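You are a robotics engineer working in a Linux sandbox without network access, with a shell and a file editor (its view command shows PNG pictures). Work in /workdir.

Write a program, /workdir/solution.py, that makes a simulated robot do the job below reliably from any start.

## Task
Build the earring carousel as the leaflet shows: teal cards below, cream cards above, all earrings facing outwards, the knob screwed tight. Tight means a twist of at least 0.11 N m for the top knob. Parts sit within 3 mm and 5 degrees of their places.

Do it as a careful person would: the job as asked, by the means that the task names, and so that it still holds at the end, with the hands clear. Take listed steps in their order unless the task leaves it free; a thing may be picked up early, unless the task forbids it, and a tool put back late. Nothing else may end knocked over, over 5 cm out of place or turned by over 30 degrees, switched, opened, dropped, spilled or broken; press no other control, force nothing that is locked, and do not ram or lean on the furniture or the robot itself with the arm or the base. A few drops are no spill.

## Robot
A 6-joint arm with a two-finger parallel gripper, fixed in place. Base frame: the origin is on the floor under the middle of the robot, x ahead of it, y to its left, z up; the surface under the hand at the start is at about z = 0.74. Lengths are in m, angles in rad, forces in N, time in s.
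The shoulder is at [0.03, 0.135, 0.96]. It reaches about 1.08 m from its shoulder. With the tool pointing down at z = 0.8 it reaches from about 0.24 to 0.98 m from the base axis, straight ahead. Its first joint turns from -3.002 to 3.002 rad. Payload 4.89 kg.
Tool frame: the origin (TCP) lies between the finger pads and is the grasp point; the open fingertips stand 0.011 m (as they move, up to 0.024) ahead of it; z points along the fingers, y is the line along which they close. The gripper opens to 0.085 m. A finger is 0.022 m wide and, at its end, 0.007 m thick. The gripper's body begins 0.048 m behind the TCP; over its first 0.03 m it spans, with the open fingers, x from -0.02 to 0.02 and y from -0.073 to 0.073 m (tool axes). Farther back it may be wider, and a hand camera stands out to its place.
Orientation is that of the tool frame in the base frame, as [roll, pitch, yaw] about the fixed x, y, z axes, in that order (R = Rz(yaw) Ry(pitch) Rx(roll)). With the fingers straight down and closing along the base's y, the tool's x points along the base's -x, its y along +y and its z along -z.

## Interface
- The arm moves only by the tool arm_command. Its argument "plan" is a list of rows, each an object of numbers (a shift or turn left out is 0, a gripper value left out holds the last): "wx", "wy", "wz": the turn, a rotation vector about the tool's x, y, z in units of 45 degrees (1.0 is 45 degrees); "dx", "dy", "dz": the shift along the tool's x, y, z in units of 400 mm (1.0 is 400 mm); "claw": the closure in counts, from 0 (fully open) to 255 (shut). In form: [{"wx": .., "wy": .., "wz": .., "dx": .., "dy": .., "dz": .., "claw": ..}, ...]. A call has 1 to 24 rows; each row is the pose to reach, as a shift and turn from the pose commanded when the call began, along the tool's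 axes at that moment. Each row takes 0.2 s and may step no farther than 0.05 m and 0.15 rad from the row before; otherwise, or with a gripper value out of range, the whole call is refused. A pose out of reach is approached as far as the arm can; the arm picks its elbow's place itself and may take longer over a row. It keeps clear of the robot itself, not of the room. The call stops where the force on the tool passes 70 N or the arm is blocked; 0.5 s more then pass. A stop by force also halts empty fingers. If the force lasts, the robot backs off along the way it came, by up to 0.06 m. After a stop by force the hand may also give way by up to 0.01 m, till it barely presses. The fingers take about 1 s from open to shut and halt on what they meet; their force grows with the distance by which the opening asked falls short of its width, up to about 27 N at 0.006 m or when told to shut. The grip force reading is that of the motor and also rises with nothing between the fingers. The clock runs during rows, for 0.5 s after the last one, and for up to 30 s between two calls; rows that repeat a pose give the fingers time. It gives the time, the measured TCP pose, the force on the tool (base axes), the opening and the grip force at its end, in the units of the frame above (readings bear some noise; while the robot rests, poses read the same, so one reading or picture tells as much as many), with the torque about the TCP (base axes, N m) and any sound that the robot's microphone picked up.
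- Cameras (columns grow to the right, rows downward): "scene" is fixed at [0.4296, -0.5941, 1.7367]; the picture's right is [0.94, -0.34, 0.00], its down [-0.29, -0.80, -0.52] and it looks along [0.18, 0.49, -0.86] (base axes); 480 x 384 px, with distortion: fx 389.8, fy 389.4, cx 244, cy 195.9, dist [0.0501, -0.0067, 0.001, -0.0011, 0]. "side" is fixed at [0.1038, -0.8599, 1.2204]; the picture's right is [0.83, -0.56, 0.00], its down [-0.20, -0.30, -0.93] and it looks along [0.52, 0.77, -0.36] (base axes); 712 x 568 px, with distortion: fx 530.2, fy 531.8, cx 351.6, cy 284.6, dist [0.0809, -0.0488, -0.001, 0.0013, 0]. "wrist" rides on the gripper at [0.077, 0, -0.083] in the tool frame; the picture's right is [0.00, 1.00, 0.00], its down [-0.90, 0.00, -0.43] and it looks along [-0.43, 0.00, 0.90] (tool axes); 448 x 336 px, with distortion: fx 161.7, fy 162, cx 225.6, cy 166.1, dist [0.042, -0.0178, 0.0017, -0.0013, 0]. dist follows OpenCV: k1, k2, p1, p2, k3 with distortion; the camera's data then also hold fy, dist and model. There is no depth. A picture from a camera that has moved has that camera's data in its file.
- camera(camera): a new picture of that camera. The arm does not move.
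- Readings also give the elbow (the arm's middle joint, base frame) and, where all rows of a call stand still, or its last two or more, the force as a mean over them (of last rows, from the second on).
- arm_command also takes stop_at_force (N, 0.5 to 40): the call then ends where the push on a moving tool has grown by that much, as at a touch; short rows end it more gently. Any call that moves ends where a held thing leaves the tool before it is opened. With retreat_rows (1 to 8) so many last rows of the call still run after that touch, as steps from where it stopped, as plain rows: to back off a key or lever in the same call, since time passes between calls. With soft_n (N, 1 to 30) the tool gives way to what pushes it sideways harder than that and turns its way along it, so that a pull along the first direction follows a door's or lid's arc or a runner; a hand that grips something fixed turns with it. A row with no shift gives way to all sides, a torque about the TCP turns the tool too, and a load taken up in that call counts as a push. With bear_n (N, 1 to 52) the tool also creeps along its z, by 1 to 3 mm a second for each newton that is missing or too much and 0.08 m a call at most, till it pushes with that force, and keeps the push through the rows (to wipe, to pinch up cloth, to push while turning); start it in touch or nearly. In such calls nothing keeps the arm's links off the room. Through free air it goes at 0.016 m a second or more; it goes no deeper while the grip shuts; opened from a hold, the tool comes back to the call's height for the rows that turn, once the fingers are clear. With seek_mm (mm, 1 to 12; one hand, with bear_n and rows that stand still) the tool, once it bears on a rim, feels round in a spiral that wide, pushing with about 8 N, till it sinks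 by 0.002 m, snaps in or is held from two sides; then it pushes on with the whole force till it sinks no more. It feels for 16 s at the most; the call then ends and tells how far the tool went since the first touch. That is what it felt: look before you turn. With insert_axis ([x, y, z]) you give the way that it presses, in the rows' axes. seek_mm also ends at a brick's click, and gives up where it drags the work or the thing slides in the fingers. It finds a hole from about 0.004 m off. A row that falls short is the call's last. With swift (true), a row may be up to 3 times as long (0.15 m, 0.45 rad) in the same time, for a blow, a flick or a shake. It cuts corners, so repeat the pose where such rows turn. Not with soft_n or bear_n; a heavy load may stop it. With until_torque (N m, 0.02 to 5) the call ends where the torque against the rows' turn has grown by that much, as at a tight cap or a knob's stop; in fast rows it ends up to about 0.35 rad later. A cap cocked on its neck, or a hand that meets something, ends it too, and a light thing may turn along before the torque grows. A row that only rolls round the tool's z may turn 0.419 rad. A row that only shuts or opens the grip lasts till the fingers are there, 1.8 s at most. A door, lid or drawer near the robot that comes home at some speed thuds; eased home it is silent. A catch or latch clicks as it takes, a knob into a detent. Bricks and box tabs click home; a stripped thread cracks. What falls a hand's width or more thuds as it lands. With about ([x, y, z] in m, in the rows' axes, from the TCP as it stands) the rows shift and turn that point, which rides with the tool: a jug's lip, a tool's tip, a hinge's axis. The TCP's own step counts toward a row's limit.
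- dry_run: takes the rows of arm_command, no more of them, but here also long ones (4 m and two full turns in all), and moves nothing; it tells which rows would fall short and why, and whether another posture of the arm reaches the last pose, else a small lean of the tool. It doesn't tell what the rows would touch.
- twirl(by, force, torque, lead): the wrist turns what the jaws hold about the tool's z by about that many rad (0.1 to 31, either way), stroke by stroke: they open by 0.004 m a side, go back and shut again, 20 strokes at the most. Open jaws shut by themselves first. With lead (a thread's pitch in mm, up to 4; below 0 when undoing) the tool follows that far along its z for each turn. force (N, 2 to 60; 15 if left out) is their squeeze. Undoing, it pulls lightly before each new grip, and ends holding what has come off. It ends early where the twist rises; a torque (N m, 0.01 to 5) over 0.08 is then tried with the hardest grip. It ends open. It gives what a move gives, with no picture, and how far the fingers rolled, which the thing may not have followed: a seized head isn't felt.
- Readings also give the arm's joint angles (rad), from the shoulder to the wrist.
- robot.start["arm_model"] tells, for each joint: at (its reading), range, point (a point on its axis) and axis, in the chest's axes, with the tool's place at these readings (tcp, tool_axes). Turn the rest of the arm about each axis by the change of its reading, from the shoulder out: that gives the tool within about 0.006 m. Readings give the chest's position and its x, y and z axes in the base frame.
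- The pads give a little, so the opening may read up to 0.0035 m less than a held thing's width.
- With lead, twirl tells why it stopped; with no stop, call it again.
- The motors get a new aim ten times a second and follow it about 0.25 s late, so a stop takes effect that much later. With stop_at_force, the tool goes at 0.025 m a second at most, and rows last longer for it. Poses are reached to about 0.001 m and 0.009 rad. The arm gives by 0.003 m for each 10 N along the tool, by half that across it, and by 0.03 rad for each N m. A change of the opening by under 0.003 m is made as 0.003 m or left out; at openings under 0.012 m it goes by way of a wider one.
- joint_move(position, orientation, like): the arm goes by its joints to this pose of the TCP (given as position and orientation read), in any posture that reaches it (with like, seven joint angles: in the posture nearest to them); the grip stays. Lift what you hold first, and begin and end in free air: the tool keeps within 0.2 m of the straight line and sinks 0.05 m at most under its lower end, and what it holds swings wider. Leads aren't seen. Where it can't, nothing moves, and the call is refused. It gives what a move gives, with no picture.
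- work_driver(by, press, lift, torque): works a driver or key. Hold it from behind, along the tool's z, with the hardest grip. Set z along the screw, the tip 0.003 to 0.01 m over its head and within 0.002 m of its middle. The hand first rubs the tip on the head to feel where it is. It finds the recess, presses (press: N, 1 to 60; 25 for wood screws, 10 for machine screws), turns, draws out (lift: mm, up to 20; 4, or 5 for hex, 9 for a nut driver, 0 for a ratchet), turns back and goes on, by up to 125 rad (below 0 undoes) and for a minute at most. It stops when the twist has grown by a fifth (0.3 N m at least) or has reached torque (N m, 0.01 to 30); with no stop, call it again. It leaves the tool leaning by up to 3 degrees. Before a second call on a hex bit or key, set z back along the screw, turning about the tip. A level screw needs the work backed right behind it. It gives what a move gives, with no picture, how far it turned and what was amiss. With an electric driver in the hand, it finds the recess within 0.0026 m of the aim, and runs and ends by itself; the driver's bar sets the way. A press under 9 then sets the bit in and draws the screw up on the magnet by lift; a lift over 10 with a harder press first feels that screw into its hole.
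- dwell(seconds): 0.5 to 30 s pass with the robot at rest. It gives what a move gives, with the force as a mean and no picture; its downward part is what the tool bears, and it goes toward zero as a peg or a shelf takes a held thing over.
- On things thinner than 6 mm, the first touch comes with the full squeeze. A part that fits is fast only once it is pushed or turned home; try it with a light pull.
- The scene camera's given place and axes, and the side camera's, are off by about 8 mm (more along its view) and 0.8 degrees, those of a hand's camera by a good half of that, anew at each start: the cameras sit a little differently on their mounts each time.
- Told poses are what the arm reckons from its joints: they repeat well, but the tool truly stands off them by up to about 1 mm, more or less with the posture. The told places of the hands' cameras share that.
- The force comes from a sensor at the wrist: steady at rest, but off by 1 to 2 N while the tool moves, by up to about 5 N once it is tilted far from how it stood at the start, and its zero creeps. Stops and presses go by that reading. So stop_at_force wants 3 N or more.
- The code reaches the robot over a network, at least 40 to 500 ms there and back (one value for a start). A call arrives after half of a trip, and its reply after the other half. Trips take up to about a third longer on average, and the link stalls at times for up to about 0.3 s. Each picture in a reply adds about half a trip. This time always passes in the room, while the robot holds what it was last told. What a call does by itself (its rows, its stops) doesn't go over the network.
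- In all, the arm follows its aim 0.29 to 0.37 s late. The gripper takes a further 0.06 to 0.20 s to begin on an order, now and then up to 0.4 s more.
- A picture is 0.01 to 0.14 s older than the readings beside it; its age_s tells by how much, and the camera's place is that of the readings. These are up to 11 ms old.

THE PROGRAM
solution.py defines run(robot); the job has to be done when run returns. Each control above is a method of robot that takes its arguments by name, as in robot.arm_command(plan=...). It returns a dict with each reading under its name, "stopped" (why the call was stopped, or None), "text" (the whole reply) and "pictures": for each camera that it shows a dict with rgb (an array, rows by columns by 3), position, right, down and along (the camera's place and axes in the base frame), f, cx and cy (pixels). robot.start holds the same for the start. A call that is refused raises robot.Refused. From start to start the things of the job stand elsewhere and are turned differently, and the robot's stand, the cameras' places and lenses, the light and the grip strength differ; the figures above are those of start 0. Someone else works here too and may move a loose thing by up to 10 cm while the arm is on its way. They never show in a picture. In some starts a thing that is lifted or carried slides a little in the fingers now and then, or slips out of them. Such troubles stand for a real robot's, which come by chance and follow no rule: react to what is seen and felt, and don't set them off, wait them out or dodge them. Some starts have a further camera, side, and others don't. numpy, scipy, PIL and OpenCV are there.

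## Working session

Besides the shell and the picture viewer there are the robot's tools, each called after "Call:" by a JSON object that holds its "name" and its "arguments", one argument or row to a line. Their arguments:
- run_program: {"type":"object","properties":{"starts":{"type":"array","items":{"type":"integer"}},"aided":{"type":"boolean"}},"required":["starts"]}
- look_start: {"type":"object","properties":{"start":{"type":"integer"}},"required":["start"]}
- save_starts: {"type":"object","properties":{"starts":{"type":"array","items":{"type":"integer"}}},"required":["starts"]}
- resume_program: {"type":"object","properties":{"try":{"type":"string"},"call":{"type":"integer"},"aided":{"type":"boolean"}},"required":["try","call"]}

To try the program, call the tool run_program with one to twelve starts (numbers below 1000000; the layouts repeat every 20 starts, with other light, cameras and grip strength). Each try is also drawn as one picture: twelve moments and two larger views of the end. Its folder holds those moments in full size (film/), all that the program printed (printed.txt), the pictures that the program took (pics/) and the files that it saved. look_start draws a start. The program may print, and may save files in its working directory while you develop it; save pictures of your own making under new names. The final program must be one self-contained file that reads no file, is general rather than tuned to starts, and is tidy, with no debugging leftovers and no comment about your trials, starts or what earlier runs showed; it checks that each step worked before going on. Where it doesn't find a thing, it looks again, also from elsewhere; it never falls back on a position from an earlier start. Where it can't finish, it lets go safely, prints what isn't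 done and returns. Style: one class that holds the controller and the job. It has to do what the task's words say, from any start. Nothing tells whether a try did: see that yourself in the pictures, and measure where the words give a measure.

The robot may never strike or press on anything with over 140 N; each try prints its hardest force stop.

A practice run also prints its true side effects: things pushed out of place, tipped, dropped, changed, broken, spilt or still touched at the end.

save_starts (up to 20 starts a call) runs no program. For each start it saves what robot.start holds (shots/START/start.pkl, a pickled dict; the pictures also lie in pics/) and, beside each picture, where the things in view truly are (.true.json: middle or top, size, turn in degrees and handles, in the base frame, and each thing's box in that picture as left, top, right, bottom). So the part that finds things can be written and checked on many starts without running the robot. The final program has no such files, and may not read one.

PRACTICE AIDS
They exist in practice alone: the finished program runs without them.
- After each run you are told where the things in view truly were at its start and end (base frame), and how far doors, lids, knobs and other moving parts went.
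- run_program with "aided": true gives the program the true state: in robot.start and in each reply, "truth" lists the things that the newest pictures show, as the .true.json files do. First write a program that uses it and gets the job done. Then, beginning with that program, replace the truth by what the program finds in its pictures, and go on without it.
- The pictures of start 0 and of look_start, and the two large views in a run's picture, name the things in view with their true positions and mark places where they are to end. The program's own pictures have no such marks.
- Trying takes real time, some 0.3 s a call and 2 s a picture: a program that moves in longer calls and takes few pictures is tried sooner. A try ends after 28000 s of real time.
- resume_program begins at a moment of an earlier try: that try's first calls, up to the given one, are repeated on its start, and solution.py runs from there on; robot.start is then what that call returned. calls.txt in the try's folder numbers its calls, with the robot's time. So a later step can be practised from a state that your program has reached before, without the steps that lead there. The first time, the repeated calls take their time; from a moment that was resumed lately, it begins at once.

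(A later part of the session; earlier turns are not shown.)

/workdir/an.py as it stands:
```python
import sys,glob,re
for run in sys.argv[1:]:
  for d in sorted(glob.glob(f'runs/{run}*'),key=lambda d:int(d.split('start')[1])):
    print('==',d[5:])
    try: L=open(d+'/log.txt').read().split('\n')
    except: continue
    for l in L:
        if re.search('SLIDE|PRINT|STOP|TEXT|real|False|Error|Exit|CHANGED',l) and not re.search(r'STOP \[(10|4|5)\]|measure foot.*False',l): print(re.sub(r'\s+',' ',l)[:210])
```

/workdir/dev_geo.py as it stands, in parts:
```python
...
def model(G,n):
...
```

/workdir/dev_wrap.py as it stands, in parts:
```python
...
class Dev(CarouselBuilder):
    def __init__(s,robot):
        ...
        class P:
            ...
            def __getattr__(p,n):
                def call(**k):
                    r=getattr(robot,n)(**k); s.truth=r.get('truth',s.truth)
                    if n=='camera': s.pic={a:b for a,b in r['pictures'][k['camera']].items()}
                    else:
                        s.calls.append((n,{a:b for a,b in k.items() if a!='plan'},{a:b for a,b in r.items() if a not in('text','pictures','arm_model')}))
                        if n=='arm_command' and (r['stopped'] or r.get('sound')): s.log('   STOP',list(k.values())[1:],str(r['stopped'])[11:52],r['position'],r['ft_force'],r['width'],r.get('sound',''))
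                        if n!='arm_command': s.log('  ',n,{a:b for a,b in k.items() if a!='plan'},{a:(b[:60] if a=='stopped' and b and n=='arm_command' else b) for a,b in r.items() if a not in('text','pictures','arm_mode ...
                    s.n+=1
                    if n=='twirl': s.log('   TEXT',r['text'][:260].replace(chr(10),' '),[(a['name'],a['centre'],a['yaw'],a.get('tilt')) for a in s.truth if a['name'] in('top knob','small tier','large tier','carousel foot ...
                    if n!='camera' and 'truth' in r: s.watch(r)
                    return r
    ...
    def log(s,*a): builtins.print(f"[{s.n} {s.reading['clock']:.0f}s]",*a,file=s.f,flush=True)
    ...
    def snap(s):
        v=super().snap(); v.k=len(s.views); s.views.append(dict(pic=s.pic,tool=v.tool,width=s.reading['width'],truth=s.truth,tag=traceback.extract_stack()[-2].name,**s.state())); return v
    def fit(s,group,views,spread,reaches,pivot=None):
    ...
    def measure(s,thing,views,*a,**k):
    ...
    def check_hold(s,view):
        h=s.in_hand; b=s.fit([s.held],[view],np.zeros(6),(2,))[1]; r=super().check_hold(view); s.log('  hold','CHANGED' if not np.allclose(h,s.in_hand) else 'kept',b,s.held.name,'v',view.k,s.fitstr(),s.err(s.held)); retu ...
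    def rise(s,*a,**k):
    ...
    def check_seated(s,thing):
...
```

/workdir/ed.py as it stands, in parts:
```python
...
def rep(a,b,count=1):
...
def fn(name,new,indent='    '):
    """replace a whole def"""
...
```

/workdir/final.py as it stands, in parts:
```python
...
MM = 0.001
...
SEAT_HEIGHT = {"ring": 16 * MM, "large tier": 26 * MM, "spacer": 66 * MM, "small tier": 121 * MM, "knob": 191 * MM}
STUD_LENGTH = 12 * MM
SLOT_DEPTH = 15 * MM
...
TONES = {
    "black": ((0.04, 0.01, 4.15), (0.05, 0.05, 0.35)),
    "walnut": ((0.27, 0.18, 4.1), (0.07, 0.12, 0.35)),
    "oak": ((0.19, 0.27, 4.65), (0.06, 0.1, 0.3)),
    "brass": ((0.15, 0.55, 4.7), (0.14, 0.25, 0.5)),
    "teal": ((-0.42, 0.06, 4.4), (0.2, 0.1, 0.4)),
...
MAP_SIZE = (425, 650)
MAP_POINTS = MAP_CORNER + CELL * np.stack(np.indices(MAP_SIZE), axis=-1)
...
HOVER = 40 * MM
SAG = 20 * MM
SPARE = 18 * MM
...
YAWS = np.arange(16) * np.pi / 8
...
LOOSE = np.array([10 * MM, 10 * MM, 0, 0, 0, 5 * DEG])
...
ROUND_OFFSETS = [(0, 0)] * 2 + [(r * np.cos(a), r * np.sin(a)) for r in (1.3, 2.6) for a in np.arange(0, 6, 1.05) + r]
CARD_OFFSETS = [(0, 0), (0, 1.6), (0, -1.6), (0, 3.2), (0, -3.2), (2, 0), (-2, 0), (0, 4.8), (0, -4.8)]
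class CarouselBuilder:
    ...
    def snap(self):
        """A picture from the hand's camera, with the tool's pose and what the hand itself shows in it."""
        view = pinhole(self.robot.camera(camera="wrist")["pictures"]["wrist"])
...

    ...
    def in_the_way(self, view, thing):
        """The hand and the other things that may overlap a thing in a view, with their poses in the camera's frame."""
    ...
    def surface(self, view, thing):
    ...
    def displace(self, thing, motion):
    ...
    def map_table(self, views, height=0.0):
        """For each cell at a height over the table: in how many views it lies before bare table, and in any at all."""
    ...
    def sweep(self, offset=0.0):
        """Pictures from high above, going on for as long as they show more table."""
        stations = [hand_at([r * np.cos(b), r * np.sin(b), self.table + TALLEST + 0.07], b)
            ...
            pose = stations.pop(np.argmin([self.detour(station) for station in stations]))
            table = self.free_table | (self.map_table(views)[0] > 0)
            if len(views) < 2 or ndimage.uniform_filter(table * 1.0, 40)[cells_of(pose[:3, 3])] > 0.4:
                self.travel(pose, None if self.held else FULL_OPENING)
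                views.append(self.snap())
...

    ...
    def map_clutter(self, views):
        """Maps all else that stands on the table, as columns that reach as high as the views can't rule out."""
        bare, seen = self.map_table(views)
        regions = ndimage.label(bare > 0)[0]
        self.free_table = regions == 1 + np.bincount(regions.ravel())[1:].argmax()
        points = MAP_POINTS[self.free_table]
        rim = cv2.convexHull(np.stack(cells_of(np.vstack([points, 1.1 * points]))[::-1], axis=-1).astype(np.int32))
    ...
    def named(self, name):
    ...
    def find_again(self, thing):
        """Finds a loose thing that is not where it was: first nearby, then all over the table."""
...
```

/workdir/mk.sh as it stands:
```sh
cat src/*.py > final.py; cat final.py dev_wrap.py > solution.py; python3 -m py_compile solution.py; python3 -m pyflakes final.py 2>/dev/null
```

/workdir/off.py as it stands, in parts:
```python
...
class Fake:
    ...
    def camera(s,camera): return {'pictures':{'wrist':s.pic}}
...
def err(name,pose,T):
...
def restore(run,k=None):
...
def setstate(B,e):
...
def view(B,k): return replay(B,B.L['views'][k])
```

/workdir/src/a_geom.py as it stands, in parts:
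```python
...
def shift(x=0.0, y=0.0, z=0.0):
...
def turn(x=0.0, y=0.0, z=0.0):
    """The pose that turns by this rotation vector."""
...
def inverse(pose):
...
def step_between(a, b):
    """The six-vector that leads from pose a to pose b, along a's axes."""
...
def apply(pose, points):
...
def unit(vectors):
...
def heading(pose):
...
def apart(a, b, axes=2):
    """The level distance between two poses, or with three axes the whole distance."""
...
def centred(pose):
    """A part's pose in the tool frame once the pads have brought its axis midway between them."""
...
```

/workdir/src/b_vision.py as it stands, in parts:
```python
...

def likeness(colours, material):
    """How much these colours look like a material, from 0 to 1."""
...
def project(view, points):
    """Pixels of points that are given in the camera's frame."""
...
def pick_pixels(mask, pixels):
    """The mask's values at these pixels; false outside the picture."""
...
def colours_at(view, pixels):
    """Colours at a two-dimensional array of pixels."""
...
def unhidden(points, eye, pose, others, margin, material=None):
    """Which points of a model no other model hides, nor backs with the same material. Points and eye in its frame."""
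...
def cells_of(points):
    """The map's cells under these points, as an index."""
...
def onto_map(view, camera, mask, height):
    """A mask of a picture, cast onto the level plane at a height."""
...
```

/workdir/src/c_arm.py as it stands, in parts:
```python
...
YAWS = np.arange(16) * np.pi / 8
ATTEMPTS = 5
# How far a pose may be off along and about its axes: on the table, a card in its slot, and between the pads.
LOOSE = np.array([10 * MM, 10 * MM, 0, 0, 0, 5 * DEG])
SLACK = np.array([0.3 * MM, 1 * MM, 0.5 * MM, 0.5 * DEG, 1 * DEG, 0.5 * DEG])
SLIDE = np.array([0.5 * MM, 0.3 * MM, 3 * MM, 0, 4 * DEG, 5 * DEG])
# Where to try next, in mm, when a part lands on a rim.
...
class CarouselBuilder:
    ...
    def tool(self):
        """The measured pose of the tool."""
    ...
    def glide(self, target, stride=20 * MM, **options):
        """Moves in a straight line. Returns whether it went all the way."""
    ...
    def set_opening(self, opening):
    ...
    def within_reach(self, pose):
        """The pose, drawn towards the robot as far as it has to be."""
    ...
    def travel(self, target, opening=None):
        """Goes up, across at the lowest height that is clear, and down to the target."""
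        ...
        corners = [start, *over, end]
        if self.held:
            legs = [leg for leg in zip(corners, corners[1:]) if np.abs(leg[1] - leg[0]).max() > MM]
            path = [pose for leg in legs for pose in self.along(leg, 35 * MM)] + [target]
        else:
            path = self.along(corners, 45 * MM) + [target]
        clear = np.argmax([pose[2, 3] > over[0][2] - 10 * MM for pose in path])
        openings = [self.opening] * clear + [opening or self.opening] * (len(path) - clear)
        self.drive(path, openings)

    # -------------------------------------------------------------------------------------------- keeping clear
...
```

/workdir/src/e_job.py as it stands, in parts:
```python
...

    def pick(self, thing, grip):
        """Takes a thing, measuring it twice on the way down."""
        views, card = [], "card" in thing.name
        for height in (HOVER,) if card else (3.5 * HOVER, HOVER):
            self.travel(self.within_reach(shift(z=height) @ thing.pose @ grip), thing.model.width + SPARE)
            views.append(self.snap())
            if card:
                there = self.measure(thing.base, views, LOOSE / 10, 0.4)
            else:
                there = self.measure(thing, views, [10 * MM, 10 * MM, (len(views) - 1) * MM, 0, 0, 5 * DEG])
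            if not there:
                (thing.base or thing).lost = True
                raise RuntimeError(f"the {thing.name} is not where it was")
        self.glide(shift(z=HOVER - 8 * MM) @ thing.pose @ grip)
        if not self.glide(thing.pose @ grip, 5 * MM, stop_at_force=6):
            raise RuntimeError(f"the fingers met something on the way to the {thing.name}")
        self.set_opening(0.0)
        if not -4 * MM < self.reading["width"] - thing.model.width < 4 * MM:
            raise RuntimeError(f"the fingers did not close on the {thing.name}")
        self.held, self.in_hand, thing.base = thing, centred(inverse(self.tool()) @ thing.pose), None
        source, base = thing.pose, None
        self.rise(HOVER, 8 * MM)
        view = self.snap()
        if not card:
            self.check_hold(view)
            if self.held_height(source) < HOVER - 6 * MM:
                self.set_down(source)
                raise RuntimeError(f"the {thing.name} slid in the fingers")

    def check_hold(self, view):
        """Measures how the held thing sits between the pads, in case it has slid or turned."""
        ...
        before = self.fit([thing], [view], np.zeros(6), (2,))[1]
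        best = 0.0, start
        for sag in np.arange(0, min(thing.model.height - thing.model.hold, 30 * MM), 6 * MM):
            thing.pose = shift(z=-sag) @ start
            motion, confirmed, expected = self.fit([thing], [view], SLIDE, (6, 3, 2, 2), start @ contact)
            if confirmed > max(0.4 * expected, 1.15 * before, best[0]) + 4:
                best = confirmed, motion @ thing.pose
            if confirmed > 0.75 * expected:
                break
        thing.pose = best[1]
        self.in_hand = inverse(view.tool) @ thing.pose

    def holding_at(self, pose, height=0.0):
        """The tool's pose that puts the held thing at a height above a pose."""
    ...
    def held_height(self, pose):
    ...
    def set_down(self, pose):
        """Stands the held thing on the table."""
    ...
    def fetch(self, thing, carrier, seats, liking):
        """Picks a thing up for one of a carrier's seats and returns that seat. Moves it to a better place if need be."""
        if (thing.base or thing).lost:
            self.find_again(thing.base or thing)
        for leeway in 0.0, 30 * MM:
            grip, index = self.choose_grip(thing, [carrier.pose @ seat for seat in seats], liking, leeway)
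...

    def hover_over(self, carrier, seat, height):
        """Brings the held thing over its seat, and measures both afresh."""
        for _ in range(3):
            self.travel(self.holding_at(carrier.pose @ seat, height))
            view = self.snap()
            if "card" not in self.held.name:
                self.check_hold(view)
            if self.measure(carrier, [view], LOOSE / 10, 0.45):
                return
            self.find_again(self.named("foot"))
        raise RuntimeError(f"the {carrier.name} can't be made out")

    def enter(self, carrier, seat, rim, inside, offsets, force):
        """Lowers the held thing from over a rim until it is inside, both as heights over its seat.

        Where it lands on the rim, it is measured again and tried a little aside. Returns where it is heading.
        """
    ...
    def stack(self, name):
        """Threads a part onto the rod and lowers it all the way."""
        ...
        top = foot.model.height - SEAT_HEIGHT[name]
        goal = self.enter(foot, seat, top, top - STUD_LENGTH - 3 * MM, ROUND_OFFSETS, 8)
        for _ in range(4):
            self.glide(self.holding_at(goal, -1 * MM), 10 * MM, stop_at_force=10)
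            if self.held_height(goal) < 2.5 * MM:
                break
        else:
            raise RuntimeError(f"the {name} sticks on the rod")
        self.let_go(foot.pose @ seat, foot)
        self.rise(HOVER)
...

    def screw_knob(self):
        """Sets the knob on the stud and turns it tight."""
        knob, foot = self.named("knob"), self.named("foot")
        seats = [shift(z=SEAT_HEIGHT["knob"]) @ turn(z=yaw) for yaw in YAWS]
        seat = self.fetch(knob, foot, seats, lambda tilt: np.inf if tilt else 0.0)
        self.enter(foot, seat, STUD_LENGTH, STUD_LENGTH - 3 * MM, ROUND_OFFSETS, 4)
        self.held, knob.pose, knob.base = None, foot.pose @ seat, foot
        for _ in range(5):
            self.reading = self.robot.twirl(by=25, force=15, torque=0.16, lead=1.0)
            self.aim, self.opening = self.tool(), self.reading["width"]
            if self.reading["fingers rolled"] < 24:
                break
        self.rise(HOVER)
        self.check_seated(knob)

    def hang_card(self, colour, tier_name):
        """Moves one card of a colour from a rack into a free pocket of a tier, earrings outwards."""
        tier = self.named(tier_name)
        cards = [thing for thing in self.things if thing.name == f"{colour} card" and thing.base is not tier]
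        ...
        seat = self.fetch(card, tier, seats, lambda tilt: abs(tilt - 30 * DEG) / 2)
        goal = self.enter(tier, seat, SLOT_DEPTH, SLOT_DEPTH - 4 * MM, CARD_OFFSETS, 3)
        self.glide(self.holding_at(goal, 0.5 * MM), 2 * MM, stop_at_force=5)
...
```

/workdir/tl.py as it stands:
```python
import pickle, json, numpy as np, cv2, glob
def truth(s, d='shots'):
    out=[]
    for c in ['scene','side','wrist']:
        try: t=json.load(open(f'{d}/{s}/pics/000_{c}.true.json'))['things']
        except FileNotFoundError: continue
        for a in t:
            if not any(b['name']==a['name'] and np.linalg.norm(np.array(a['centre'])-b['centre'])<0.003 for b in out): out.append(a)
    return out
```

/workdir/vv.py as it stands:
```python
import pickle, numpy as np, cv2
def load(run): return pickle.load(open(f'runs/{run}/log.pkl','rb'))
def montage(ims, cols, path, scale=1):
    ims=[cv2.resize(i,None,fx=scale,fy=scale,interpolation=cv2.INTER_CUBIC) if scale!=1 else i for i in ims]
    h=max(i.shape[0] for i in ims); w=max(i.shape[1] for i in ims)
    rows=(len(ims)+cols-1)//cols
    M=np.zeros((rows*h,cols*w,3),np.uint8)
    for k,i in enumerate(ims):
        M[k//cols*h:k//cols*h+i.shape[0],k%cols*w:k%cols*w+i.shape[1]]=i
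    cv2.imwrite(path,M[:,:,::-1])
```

View /workdir/v/a.png

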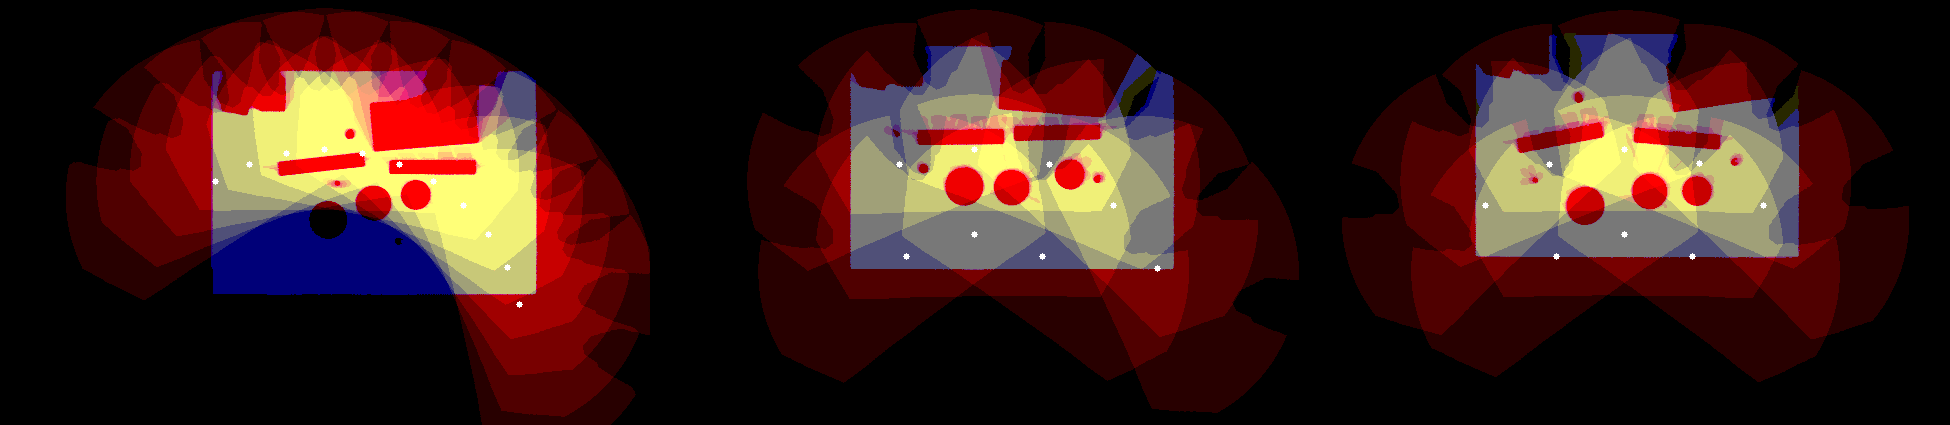

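```bash
cd /workdir && cat > e8.py <<'EOF'
from ed import *
rep('''            table = self.free_table | (self.map_table(views)[0] > 0)
            if len(views) < 2 or ndimage.uniform_filter(table * 1.0, 40)[cells_of(pose[:3, 3])] > 0.4:
''','''            bare, seen = self.map_table(views)
            below = np.linalg.norm(MAP_POINTS - pose[:2, 3], axis=-1) < 0.12
            if np.mean(((bare > 0) | (seen == 0))[below]) > 0.3:
''')
rep('"""Pictures from high above, going on for as long as they show more table."""','"""Pictures from high above. Places that have turned out not to be over the table are left out."""')
rep("SLIDE = np.array([0.5 * MM, 0.3 * MM, 3 * MM, 0, 4 * DEG, 5 * DEG])","SLIDE = np.array([0.3 * MM, 0.3 * MM, 3 * MM, 0, 0.5 * DEG, 5 * DEG])")
EOF
python3 e8.py; cat > t7.py <<'EOF'
exec(open('off.py').read())
for run in sys.argv[1:]:
    B=restore(run); V=B.L['views']; last=None; cnt=0
    for k,e in enumerate(V):
        if e['held'] is None or 'card' in e['things'][e['held']][0]: continue
        nm=e['things'][e['held']][0]; cnt=cnt+1 if nm==last else 0; last=nm
        if cnt>1: continue
        setstate(B,e)
        if cnt==0: h0=B.in_hand
        out=[]
        for sag in 0,-4,-12:
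            if sag==-12 and nm=='ring': continue
            setstate(B,e); B.in_hand=inverse(e['tool'])@shift(z=-sag*MM)@e['tool']@h0; v=view(B,k); t=B.held; B.check_hold(v)
            d=step_between(e['tool']@h0,t.pose); out.append(f"{np.round(d[:3]*1e3,1)} {np.degrees(np.linalg.norm(d[3:5])):.1f} {np.degrees(d[5]):.0f}")
        print(run[9:],k,nm[:6],err(nm,e['tool']@h0,e['truth'])[2],' | '.join(out))
EOF
python3 t7.py 012_start0 013_start1 013_start2 013_start3 013_start4 013_start5 | sed 's/  */ /g'
```

```text
0 19 ring 2.8 [ 0.1 0.6 -3.2] 0.3 -0 | [ 0.1 0.6 -3.3] 0.3 -0
0 23 large 19.2 [ 2.3 -1.5 -19.5] 7.4 -0 | [ 2.1 -1.4 -22. ] 4.5 0 | [-0. -0. 12.] 0.0 -0
1 15 ring 0.1 [ 0. 0. -0.] 0.0 0 | [-0. -0. 4.] 0.0 0
1 16 ring -0.3 [ 0. -0. -0.] 0.0 0 | [ 0. -0. 4.] 0.0 0
1 20 large 0.2 [0. 0. 0.] 0.0 0 | [ 0.3 0. -0.3] 0.3 -0 | [ 0.3 0. -0.3] 0.3 -0
1 21 large 1.2 [-0. 0. 0.] 0.0 0 | [ 0.3 0. -0.3] 0.2 -0 | [ 0.3 0. -0.3] 0.2 -0
1 45 spacer -0.1 [-0. -0. -0.] 0.0 -0 | [-0. 0. 4.] 0.0 -0 | [0. 0.4 0.1] 0.2 0
1 46 spacer -0.3 [-0. 0. 0.] 0.0 0 | [-0.4 -0.6 1.2] 0.0 -2 | [-0.5 -0.9 1.4] 0.1 -0
2 15 ring -0.9 [-0. 0. 0.] 0.0 0 | [0.1 0.3 0.5] 0.3 -2
2 16 ring -0.8 [0. 0. 0.] 0.0 -0 | [0.1 0.4 0.4] 0.1 -2
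2 20 large 0.0 [ 0.9 0.3 -0. ] 0.3 0 | [0.8 0.3 0. ] 0.3 0 | [ 0.9 0.3 -0. ] 0.3 0
2 21 large -0.1 [0.5 0.5 0. ] 0.0 0 | [0.6 0.4 0. ] 0.0 0 | [0.5 0.5 0. ] 0.0 0
3 15 ring -0.9 [-0.1 0.1 0.8] 0.4 0 | [-0.1 0.1 0.8] 0.4 0
3 16 ring -0.9 [-0.1 0.2 0.5] 0.3 -0 | [-0.1 0.1 0.6] 0.3 -0
3 20 large 0.5 [0. 0. 0.] 0.0 -0 | [-0.5 0.1 -0.1] 0.4 -0 | [-0.6 0.1 -0.1] 0.4 -0
3 21 large 0.5 [-0. 0. 0.] 0.0 0 | [-0.5 0.2 -0. ] 0.2 -0 | [-0.5 0.2 -0.1] 0.2 -0
3 45 spacer 0.3 [-0. -0. 0.] 0.0 -0 | [0.2 0.1 0.1] 0.0 -1 | [0.2 0.2 0.1] 0.0 -0
3 46 spacer -0.3 [-0. 0. 0.] 0.0 -0 | [0.2 0.2 0.5] 0.1 1 | [0.1 0.3 0.5] 0.1 1
3 52 small 0.7 [-0. 0. -0.] 0.0 0 | [ 0.4 0.2 -0. ] 0.4 0 | [0.3 0.2 0.1] 0.4 0
3 53 small 0.4 [ 0. -0. -0.] 0.0 -0 | [0.2 0.3 0.1] 0.3 0 | [0.2 0.3 0.1] 0.3 0
3 57 knob -1.6 [ 0. -0. 0.] 0.0 0 | [0.1 0.2 0.5] 0.0 -1 | [0. 0.2 0.6] 0.0 -1
3 58 knob -1.0 [ 0. -0. 0.] 0.0 0 | [0.1 0.2 0.8] 0.1 -1 | [0. 0.2 0.8] 0.1 -0
4 15 ring 1.0 [ 0. 0. -0.] 0.0 -0 | [-0. 0. 0.] 0.1 -1
4 16 ring 0.6 [ 0. -0. 0.] 0.0 -0 | [ 0. -0.1 4. ] 0.0 -0
4 20 large 0.1 [-0.2 0.1 -0.1] 0.5 -0 | [-0.2 0.1 -0. ] 0.5 -0 | [-0.2 0.1 -0. ] 0.5 -0
4 24 large 0.2 [-0.4 -0.4 0.2] 0.7 -0 | [-0.4 -0.4 0.2] 0.7 -0 | [-0.4 -0.4 0.2] 0.7 -1
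4 49 spacer 0.7 [ 0. -0. 0.] 0.0 0 | [-0.1 0.1 0.1] 0.0 -4 | [-0.2 0.2 0. ] 0.1 1
4 50 spacer 0.8 [ 0. -0. 0.] 0.0 -0 | [-0.1 0.1 0.4] 0.1 -3 | [-0.1 0.2 0.4] 0.1 -4
4 54 small 0.5 [0. 0. 0.] 0.0 -0 | [-0.1 -0.5 0. ] 0.3 -0 | [-0.1 -0.5 0. ] 0.3 -0
4 55 small 0.5 [ 0. -0. 0.] 0.0 -0 | [-0. -0.4 0.1] 0.2 0 | [-0. -0.4 0.1] 0.1 0
4 59 knob -0.4 [0.1 0.1 1.1] 0.1 0 | [0. 0.1 1.1] 0.1 0 | [0. 0.1 1.2] 0.1 0
4 60 knob -0.2 [0. 0. 0.] 0.0 0 | [0.1 0.1 0.8] 0.1 1 | [0.1 0.1 0.8] 0.0 0
5 15 ring -1.4 [0. 0. 0.] 0.0 -0 | [ 0.1 -0. 0.9] 0.5 2
5 16 ring -1.5 [ 0.3 -0.2 0.9] 0.2 1 | [ 0.2 -0.2 0.9] 0.2 1
5 20 large -0.5 [-0.3 -0.1 -0.1] 0.7 1 | [-0.3 -0.1 -0.1] 0.7 1 | [-0.4 -0.1 -0.1] 0.6 1
5 21 large -0.9 [-0.3 -0.1 -0.1] 0.7 0 | [-0.3 -0.1 -0.1] 0.7 0 | [-0.4 -0.1 -0.1] 0.6 0
5 46 spacer -0.5 [-0. 0. 0.] 0.0 -0 | [0.1 0.3 0.5] 0.1 -2 | [0.1 0.4 0.5] 0.2 -4
5 47 spacer -1.4 [-0. -0. -0.] 0.0 0 | [ 0.3 -0.2 -0.6] 0.2 1 | [ 0.2 0. -0.1] 0.0 0
5 51 small -0.4 [-0. 0. -0.] 0.0 -0 | [-0.2 -0.1 0. ] 0.1 -0 | [-0.2 -0.1 0.1] 0.1 -0
5 52 small 0.4 [0. 0. 0.] 0.0 0 | [-0.2 -0.4 0. ] 0.6 -0 | [-0.2 -0.4 0.1] 0.5 -0
5 56 knob -0.4 [-0. 0. 0.] 0.0 0 | [ 0. 0.2 -0.5] 0.1 -1 | [-0. 0.2 -0.5] 0.1 -0
5 57 knob -0.7 [0. 0. 0.] 0.0 -0 | [-0. 0.2 -0.6] 0.0 -0 | [-0. 0.2 -0.5] 0.1 0
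```

```bash
cd /workdir && cat > t8.py <<'EOF'
exec(open('off.py').read())
# card faces: how patterned is the front, how plain the back
from collections import defaultdict
D=defaultdict(list)
for run in '013_start3 013_start4 013_start5 013_start1'.split():
    B=restore(run); V=B.L['views']
    for k,e in enumerate(V):
        if e['tag']!='look_at' or e['held'] is not None: continue
        setstate(B,e); v=view(B,k)
        for t in B.things:
            if t.name not in('teal card','cream card'): continue
            d=B.camera(v)[:3,3]-apply(t.pose,[0,0,0.04]); f=unit(d)@t.pose[:3,0]
            if np.linalg.norm(d)>0.3 or abs(f)<0.4: continue
            pose=inverse(B.camera(v))@t.pose
            pts=np.array([[0,y,z] for y in np.arange(-20,21,2) for z in np.arange(22,62,2)])*MM
            pts=pts[pick_pixels(v.usable,project(v,apply(pose,pts)))]
            if len(pts)==0: continue
            pts=pts[unhidden(pts,inverse(pose)[:3,3],pose,B.in_the_way(v,t),2*MM)]
            if len(pts)<250: continue
            c=np.log(np.maximum(colours_at(v,project(v,apply(pose,pts))[None])[0],0)+10)
            dev=np.linalg.norm(c-np.median(c,axis=0),axis=1)
            D[t.name,f>0].append(np.mean(dev>0.4))
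for a in D: print(a,len(D[a]),np.percentile(D[a],[0,3,10,50,90,97,100]))
EOF
python3 t8.py; grep -B8 "cream card could not" runs/013_start4/log.txt | cut -c1-170;  grep -A1 "cream card could not" runs/013_start4/log.txt | cut -c1-170
```

```text
('teal card', np.True_) 89 [0.1  0.15 0.21 0.38 0.49 0.54 0.58]
('cream card', np.True_) 63 [0.15 0.17 0.19 0.24 0.28 0.29 0.3 ]
('teal card', np.False_) 10 [0.   0.   0.   0.02 0.07 0.1  0.12]
('cream card', np.False_) 3 [0.02 0.03 0.04 0.1  0.22 0.24 0.25]
[319 711s]   measure small tier v [88] True 123/151 move [-0.1 -0.2  0.   0.   0.  -0.5] err [-0.1 -0.8  0.5] yaw -0.5 tilt 0
[321 714s]    SLIDE cream card world [-1.6  0.7 -0.7] tilt 1.0 -> 1.0 at [0.628, -0.182, 0.902] after 23.7 w 0.0019
[321 716s]   entered [0.  1.6] h 7.0 F [1.1, 0.4, -1.6]
[321 716s]    STOP [5] row 4: the force on the tool changed by a [0.6298, -0.1757, 0.9543] [1.5, 0.1, -1.1] 0.0019 
[322 717s]   let go at 6.1 F [1.5, 0.1, -1.1]
[327 729s]   measure foot v [89] False 78/176 move [ 0.5 -0.2  0.   0.   0.  -1. ] err [-2.1  0.1  0. ] yaw 0.0 tilt 0
[330 740s]   measure foot v [90] False 104/199 move [1.6 0.1 0.  0.  0.  0.2] err [-2.1  0.1  0. ] yaw 0.0 tilt 0
[332 744s]   measure foot v [91] False 116/228 move [ 0.8 -0.3  0.   0.   0.   0.5] err [-2.1  0.1  0. ] yaw 0.0 tilt 0
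[332 744s] PRINT The cream card could not be seen in its place.
[332 744s] PRINT The cream card could not be seen in its place.
[332 744s]   seated cream card 13/34 move [ 0.2 -0.2 -0.   0.   1.6 -0.1] err [-2.2  0.9  0.5] yaw -0.5 tilt 2
```

```bash
cd /workdir && cat > e9.py <<'EOF'
from ed import *
# ---- vision helpers
fn('likeness','''
def resemblance(colours, material):
    """How much each of these colours looks like a material, from 0 to 1."""
    red, green, blue = np.moveaxis(np.log(np.maximum(colours, 0) + 10), -1, 0)
    mean, spread = TONES[material]
    tones = np.stack([red - green, green - blue, (red + green + blue) / 3], axis=-1)
    return 1 / (1 + (np.sum(((tones - mean) / spread) ** 2, axis=-1) / 7) ** 2)


def likeness(colours, material):
    """How much a patch of colours looks like a material, from 0 to 1."""
    return resemblance(np.median(colours, axis=0), material) if len(colours) else 0.0
''','')
rep('''        if self.held:
            self.held.pose = view.tool @ self.in_hand
        self.last_view = view
        return view
''','''        if self.held:
            self.held.pose = view.tool @ self.in_hand
        for thing in self.things:
            if thing.base is None and thing is not self.held and apart(view.tool, thing.pose, 3) < 0.4:
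                pixels = self.surface(view, thing)
                thing.lost |= len(pixels) > 30 and pick_pixels(view.table, pixels).mean() > 0.25
        self.last_view = view
        return view
''')
rep('''        """A picture from the hand's camera, with the tool's pose and what the hand itself shows in it."""''',
    '''        """A picture from the hand's camera. Things in whose place it shows bare table are marked as lost."""''')
fn('map_table','''
    def map_table(self, views, height=0.0, masks=None):
        """For each cell at a height over the table: in how many views it lies before bare table, and in any at all."""
        bare, seen = np.zeros(MAP_SIZE), np.zeros(MAP_SIZE)
        for view, mask in zip(views, masks or [view.table for view in views]):
            camera = self.camera(view)
            near = np.linalg.norm(MAP_POINTS - camera[:2, 3], axis=-1) < 1.3 * (camera[2, 3] - self.table - height)
            bare += near & onto_map(view, camera, mask, self.table + height)
            seen += near & onto_map(view, camera, view.usable, self.table + height)
        return bare, seen
''')
rep('''        best = 0.0, start
''','''        best = before + 2, start
''')
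rep('''            if confirmed > max(0.4 * expected, 1.15 * before, best[0]) + 4:
''','''            if confirmed > max(0.4 * expected, best[0]):
''')
rep('''            if confirmed > 0.75 * expected:
''','''            if confirmed > 0.85 * expected:
''')
rep('''        thing.pose = best[1]
        self.in_hand''','''        # A small change in height is more likely an error of sight than a slide.
        rise = best[1][2, 3] - start[2, 3]
        thing.pose = shift(z=-rise * (rise > -1.5 * MM)) @ best[1]
        self.in_hand''')
fn('pick','''
    def pick(self, thing, grip):
        """Takes a thing, measuring it on the way down, and lifts it clear."""
        views, card = [], "card" in thing.name
        for height in (HOVER,) if card else (3.5 * HOVER, HOVER):
            self.travel(self.within_reach(shift(z=height) @ thing.pose @ grip), thing.model.width + SPARE)
            views.append(self.snap())
            measured = thing.base if card else thing
            measured.lost |= not self.measure(measured, views, LOOSE / 10 if card else LOOSE, 0.4)
            for other in self.things:
                if other.lost:
                    raise RuntimeError(f"the {other.name} is not where it was")
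        self.glide(shift(z=HOVER - 8 * MM) @ thing.pose @ grip)
        if not self.glide(thing.pose @ grip, 5 * MM, stop_at_force=6):
            raise RuntimeError(f"the fingers met something on the way to the {thing.name}")
        self.set_opening(0.0)
        if abs(self.reading["width"] - thing.model.width) > min(4 * MM, thing.model.width / 2):
            self.set_opening(thing.model.width + SPARE)
            raise RuntimeError(f"the fingers did not close on the {thing.name}")
        source = thing.pose
        self.held, self.in_hand, thing.base = thing, centred(inverse(self.tool()) @ source), None
        self.rise(HOVER, 8 * MM)
        if not card:
            self.check_hold(self.snap())
            if self.held_height(source) < HOVER - 6 * MM:
                self.set_down(source)
                raise RuntimeError(f"the {thing.name} slid in the fingers")
''')
fn('hover_over','''
    def hover_over(self, carrier, seat, height):
        """Brings the held thing over its seat and measures both afresh. Returns the seat's pose as seen from there."""
        for attempt in range(3):
            self.travel(self.holding_at(carrier.pose @ seat, height))
            view = self.snap()
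            if "card" not in self.held.name:
                self.check_hold(view)
            centre = carrier.pose[:3, 3]
            if self.measure(carrier, [view], LOOSE / 10, 0.35):
                goal = carrier.pose @ seat
                self.displace(carrier, shift(*centre - carrier.pose[:3, 3]))
                return goal
            self.find_again(carrier.base or carrier)
        raise RuntimeError(f"the {carrier.name} can't be made out")
''')
fn('enter','''
    def enter(self, carrier, seat, rim, depth, offsets, force):
        """Lowers the held thing until it is so deep past a rim, whose height over the seat is given.

        Where it lands on the rim, it is measured again and tried a little aside. Returns where it is heading.
        """
        landings = {}
        for offset in offsets:
            if landings and min(landings.values()) < max(landings.values()) - depth:
                offset = min(landings, key=landings.get)
            goal = self.hover_over(carrier, seat, rim + SAG + 8 * MM) @ shift(*np.multiply(offset, MM))
            if self.glide(self.holding_at(goal, rim + 3 * MM), 4 * MM, stop_at_force=force + 2):
                self.glide(self.holding_at(goal, rim - depth - 4 * MM), 1.6 * MM, stop_at_force=force)
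            height = self.tool()[2, 3]
            if height < max([self.holding_at(goal, rim)[2, 3], *landings.values()]) - depth:
                return goal
            landings[offset] = height
            self.rise(rim + SAG + 8 * MM - self.held_height(goal))
        raise RuntimeError(f"the {self.held.name} does not go in")
''')
rep("top, top - STUD_LENGTH - 3 * MM, ROUND_OFFSETS, 8)","top, STUD_LENGTH + 4 * MM, ROUND_OFFSETS, 8)")
rep("SLOT_DEPTH, SLOT_DEPTH - 4 * MM, CARD_OFFSETS, 3)","SLOT_DEPTH, 5 * MM, CARD_OFFSETS, 3)")
rep('''            if self.held_height(goal) < 2.5 * MM:
                break
        else:
            raise RuntimeError(f"the {name} sticks on the rod")
''','''            if self.held_height(goal) < 2.5 * MM:
                break
''')
rep("for _ in range(4):\n            self.glide(self.holding_at(goal, -1","for _ in range(3):\n            self.glide(self.holding_at(goal, -1")
fn('screw_knob','''
    def screw_knob(self):
        """Sets the knob on the stud and turns it tight."""
        knob, foot = self.named("knob"), self.named("foot")
        seats = [shift(z=SEAT_HEIGHT["knob"]) @ turn(z=yaw) for yaw in YAWS]
        seat = self.fetch(knob, foot, seats, lambda tilt: np.inf if tilt else 0.0)
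        self.enter(foot, seat, foot.model.height - SEAT_HEIGHT["knob"], 4 * MM, ROUND_OFFSETS, 4)
        self.held, knob.pose, knob.base = None, foot.pose @ seat, foot
        stops = 0
        for _ in range(8):
            self.reading = self.robot.twirl(by=25, force=15, torque=TIGHT, lead=1.0)
            self.aim, self.opening = self.tool(), self.reading["width"]
            stops += "torque asked" in (self.reading["stopped"] or "")
            if stops == 2:
                break
        self.rise(HOVER)
        self.check_seated(knob)
''')
rep("ATTEMPTS = 5\n","ATTEMPTS = 5\nTIGHT = 0.16\n")
rep('''        if (thing.base or thing).lost:
            self.find_again(thing.base or thing)
''','''        for other in self.things:
            if other.lost:
                self.find_again(other)
''')
EOF
python3 e9.py; python3 - <<'EOF'
s=open('/workdir/dev_wrap.py').read()
s=s.replace("if n=='twirl': s.log('   TEXT',r['text'][:260].replace(chr(10),' '),[(a['name'],","if n=='twirl': s.log('   TEXT',r['stopped'],r['fingers rolled'],r.get('sound',''),[(a['name'][:5],")
s=s.replace("                        if n!='arm_command': s.log(","                        if n not in('arm_command','twirl'): s.log(")
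s=s.replace("""v.k=len(s.views);""","""v.k=len(s.views); L=[t.name for t in s.things if t.lost]; L and s.log('  LOST',L,'v',v.k);""")
open('/workdir/dev_wrap.py','w').write(s)
s=open('/workdir/an.py').read().replace("CHANGED'","LOST'").replace("10|4|5","10|4|5|3|8").replace("print(re.sub","print(re.sub")
s=s.replace("    for l in L:","    print('  landings',[sum(f'STOP [{f}]' in l for l in L) for f in (3,4,8)])\n    for l in L:\n        if l.startswith(' ') or 'Error' in l and not l.startswith('['): continue")
open('/workdir/an.py','w').write(s)
EOF
sh mk.sh
```

```text
(no output)
```

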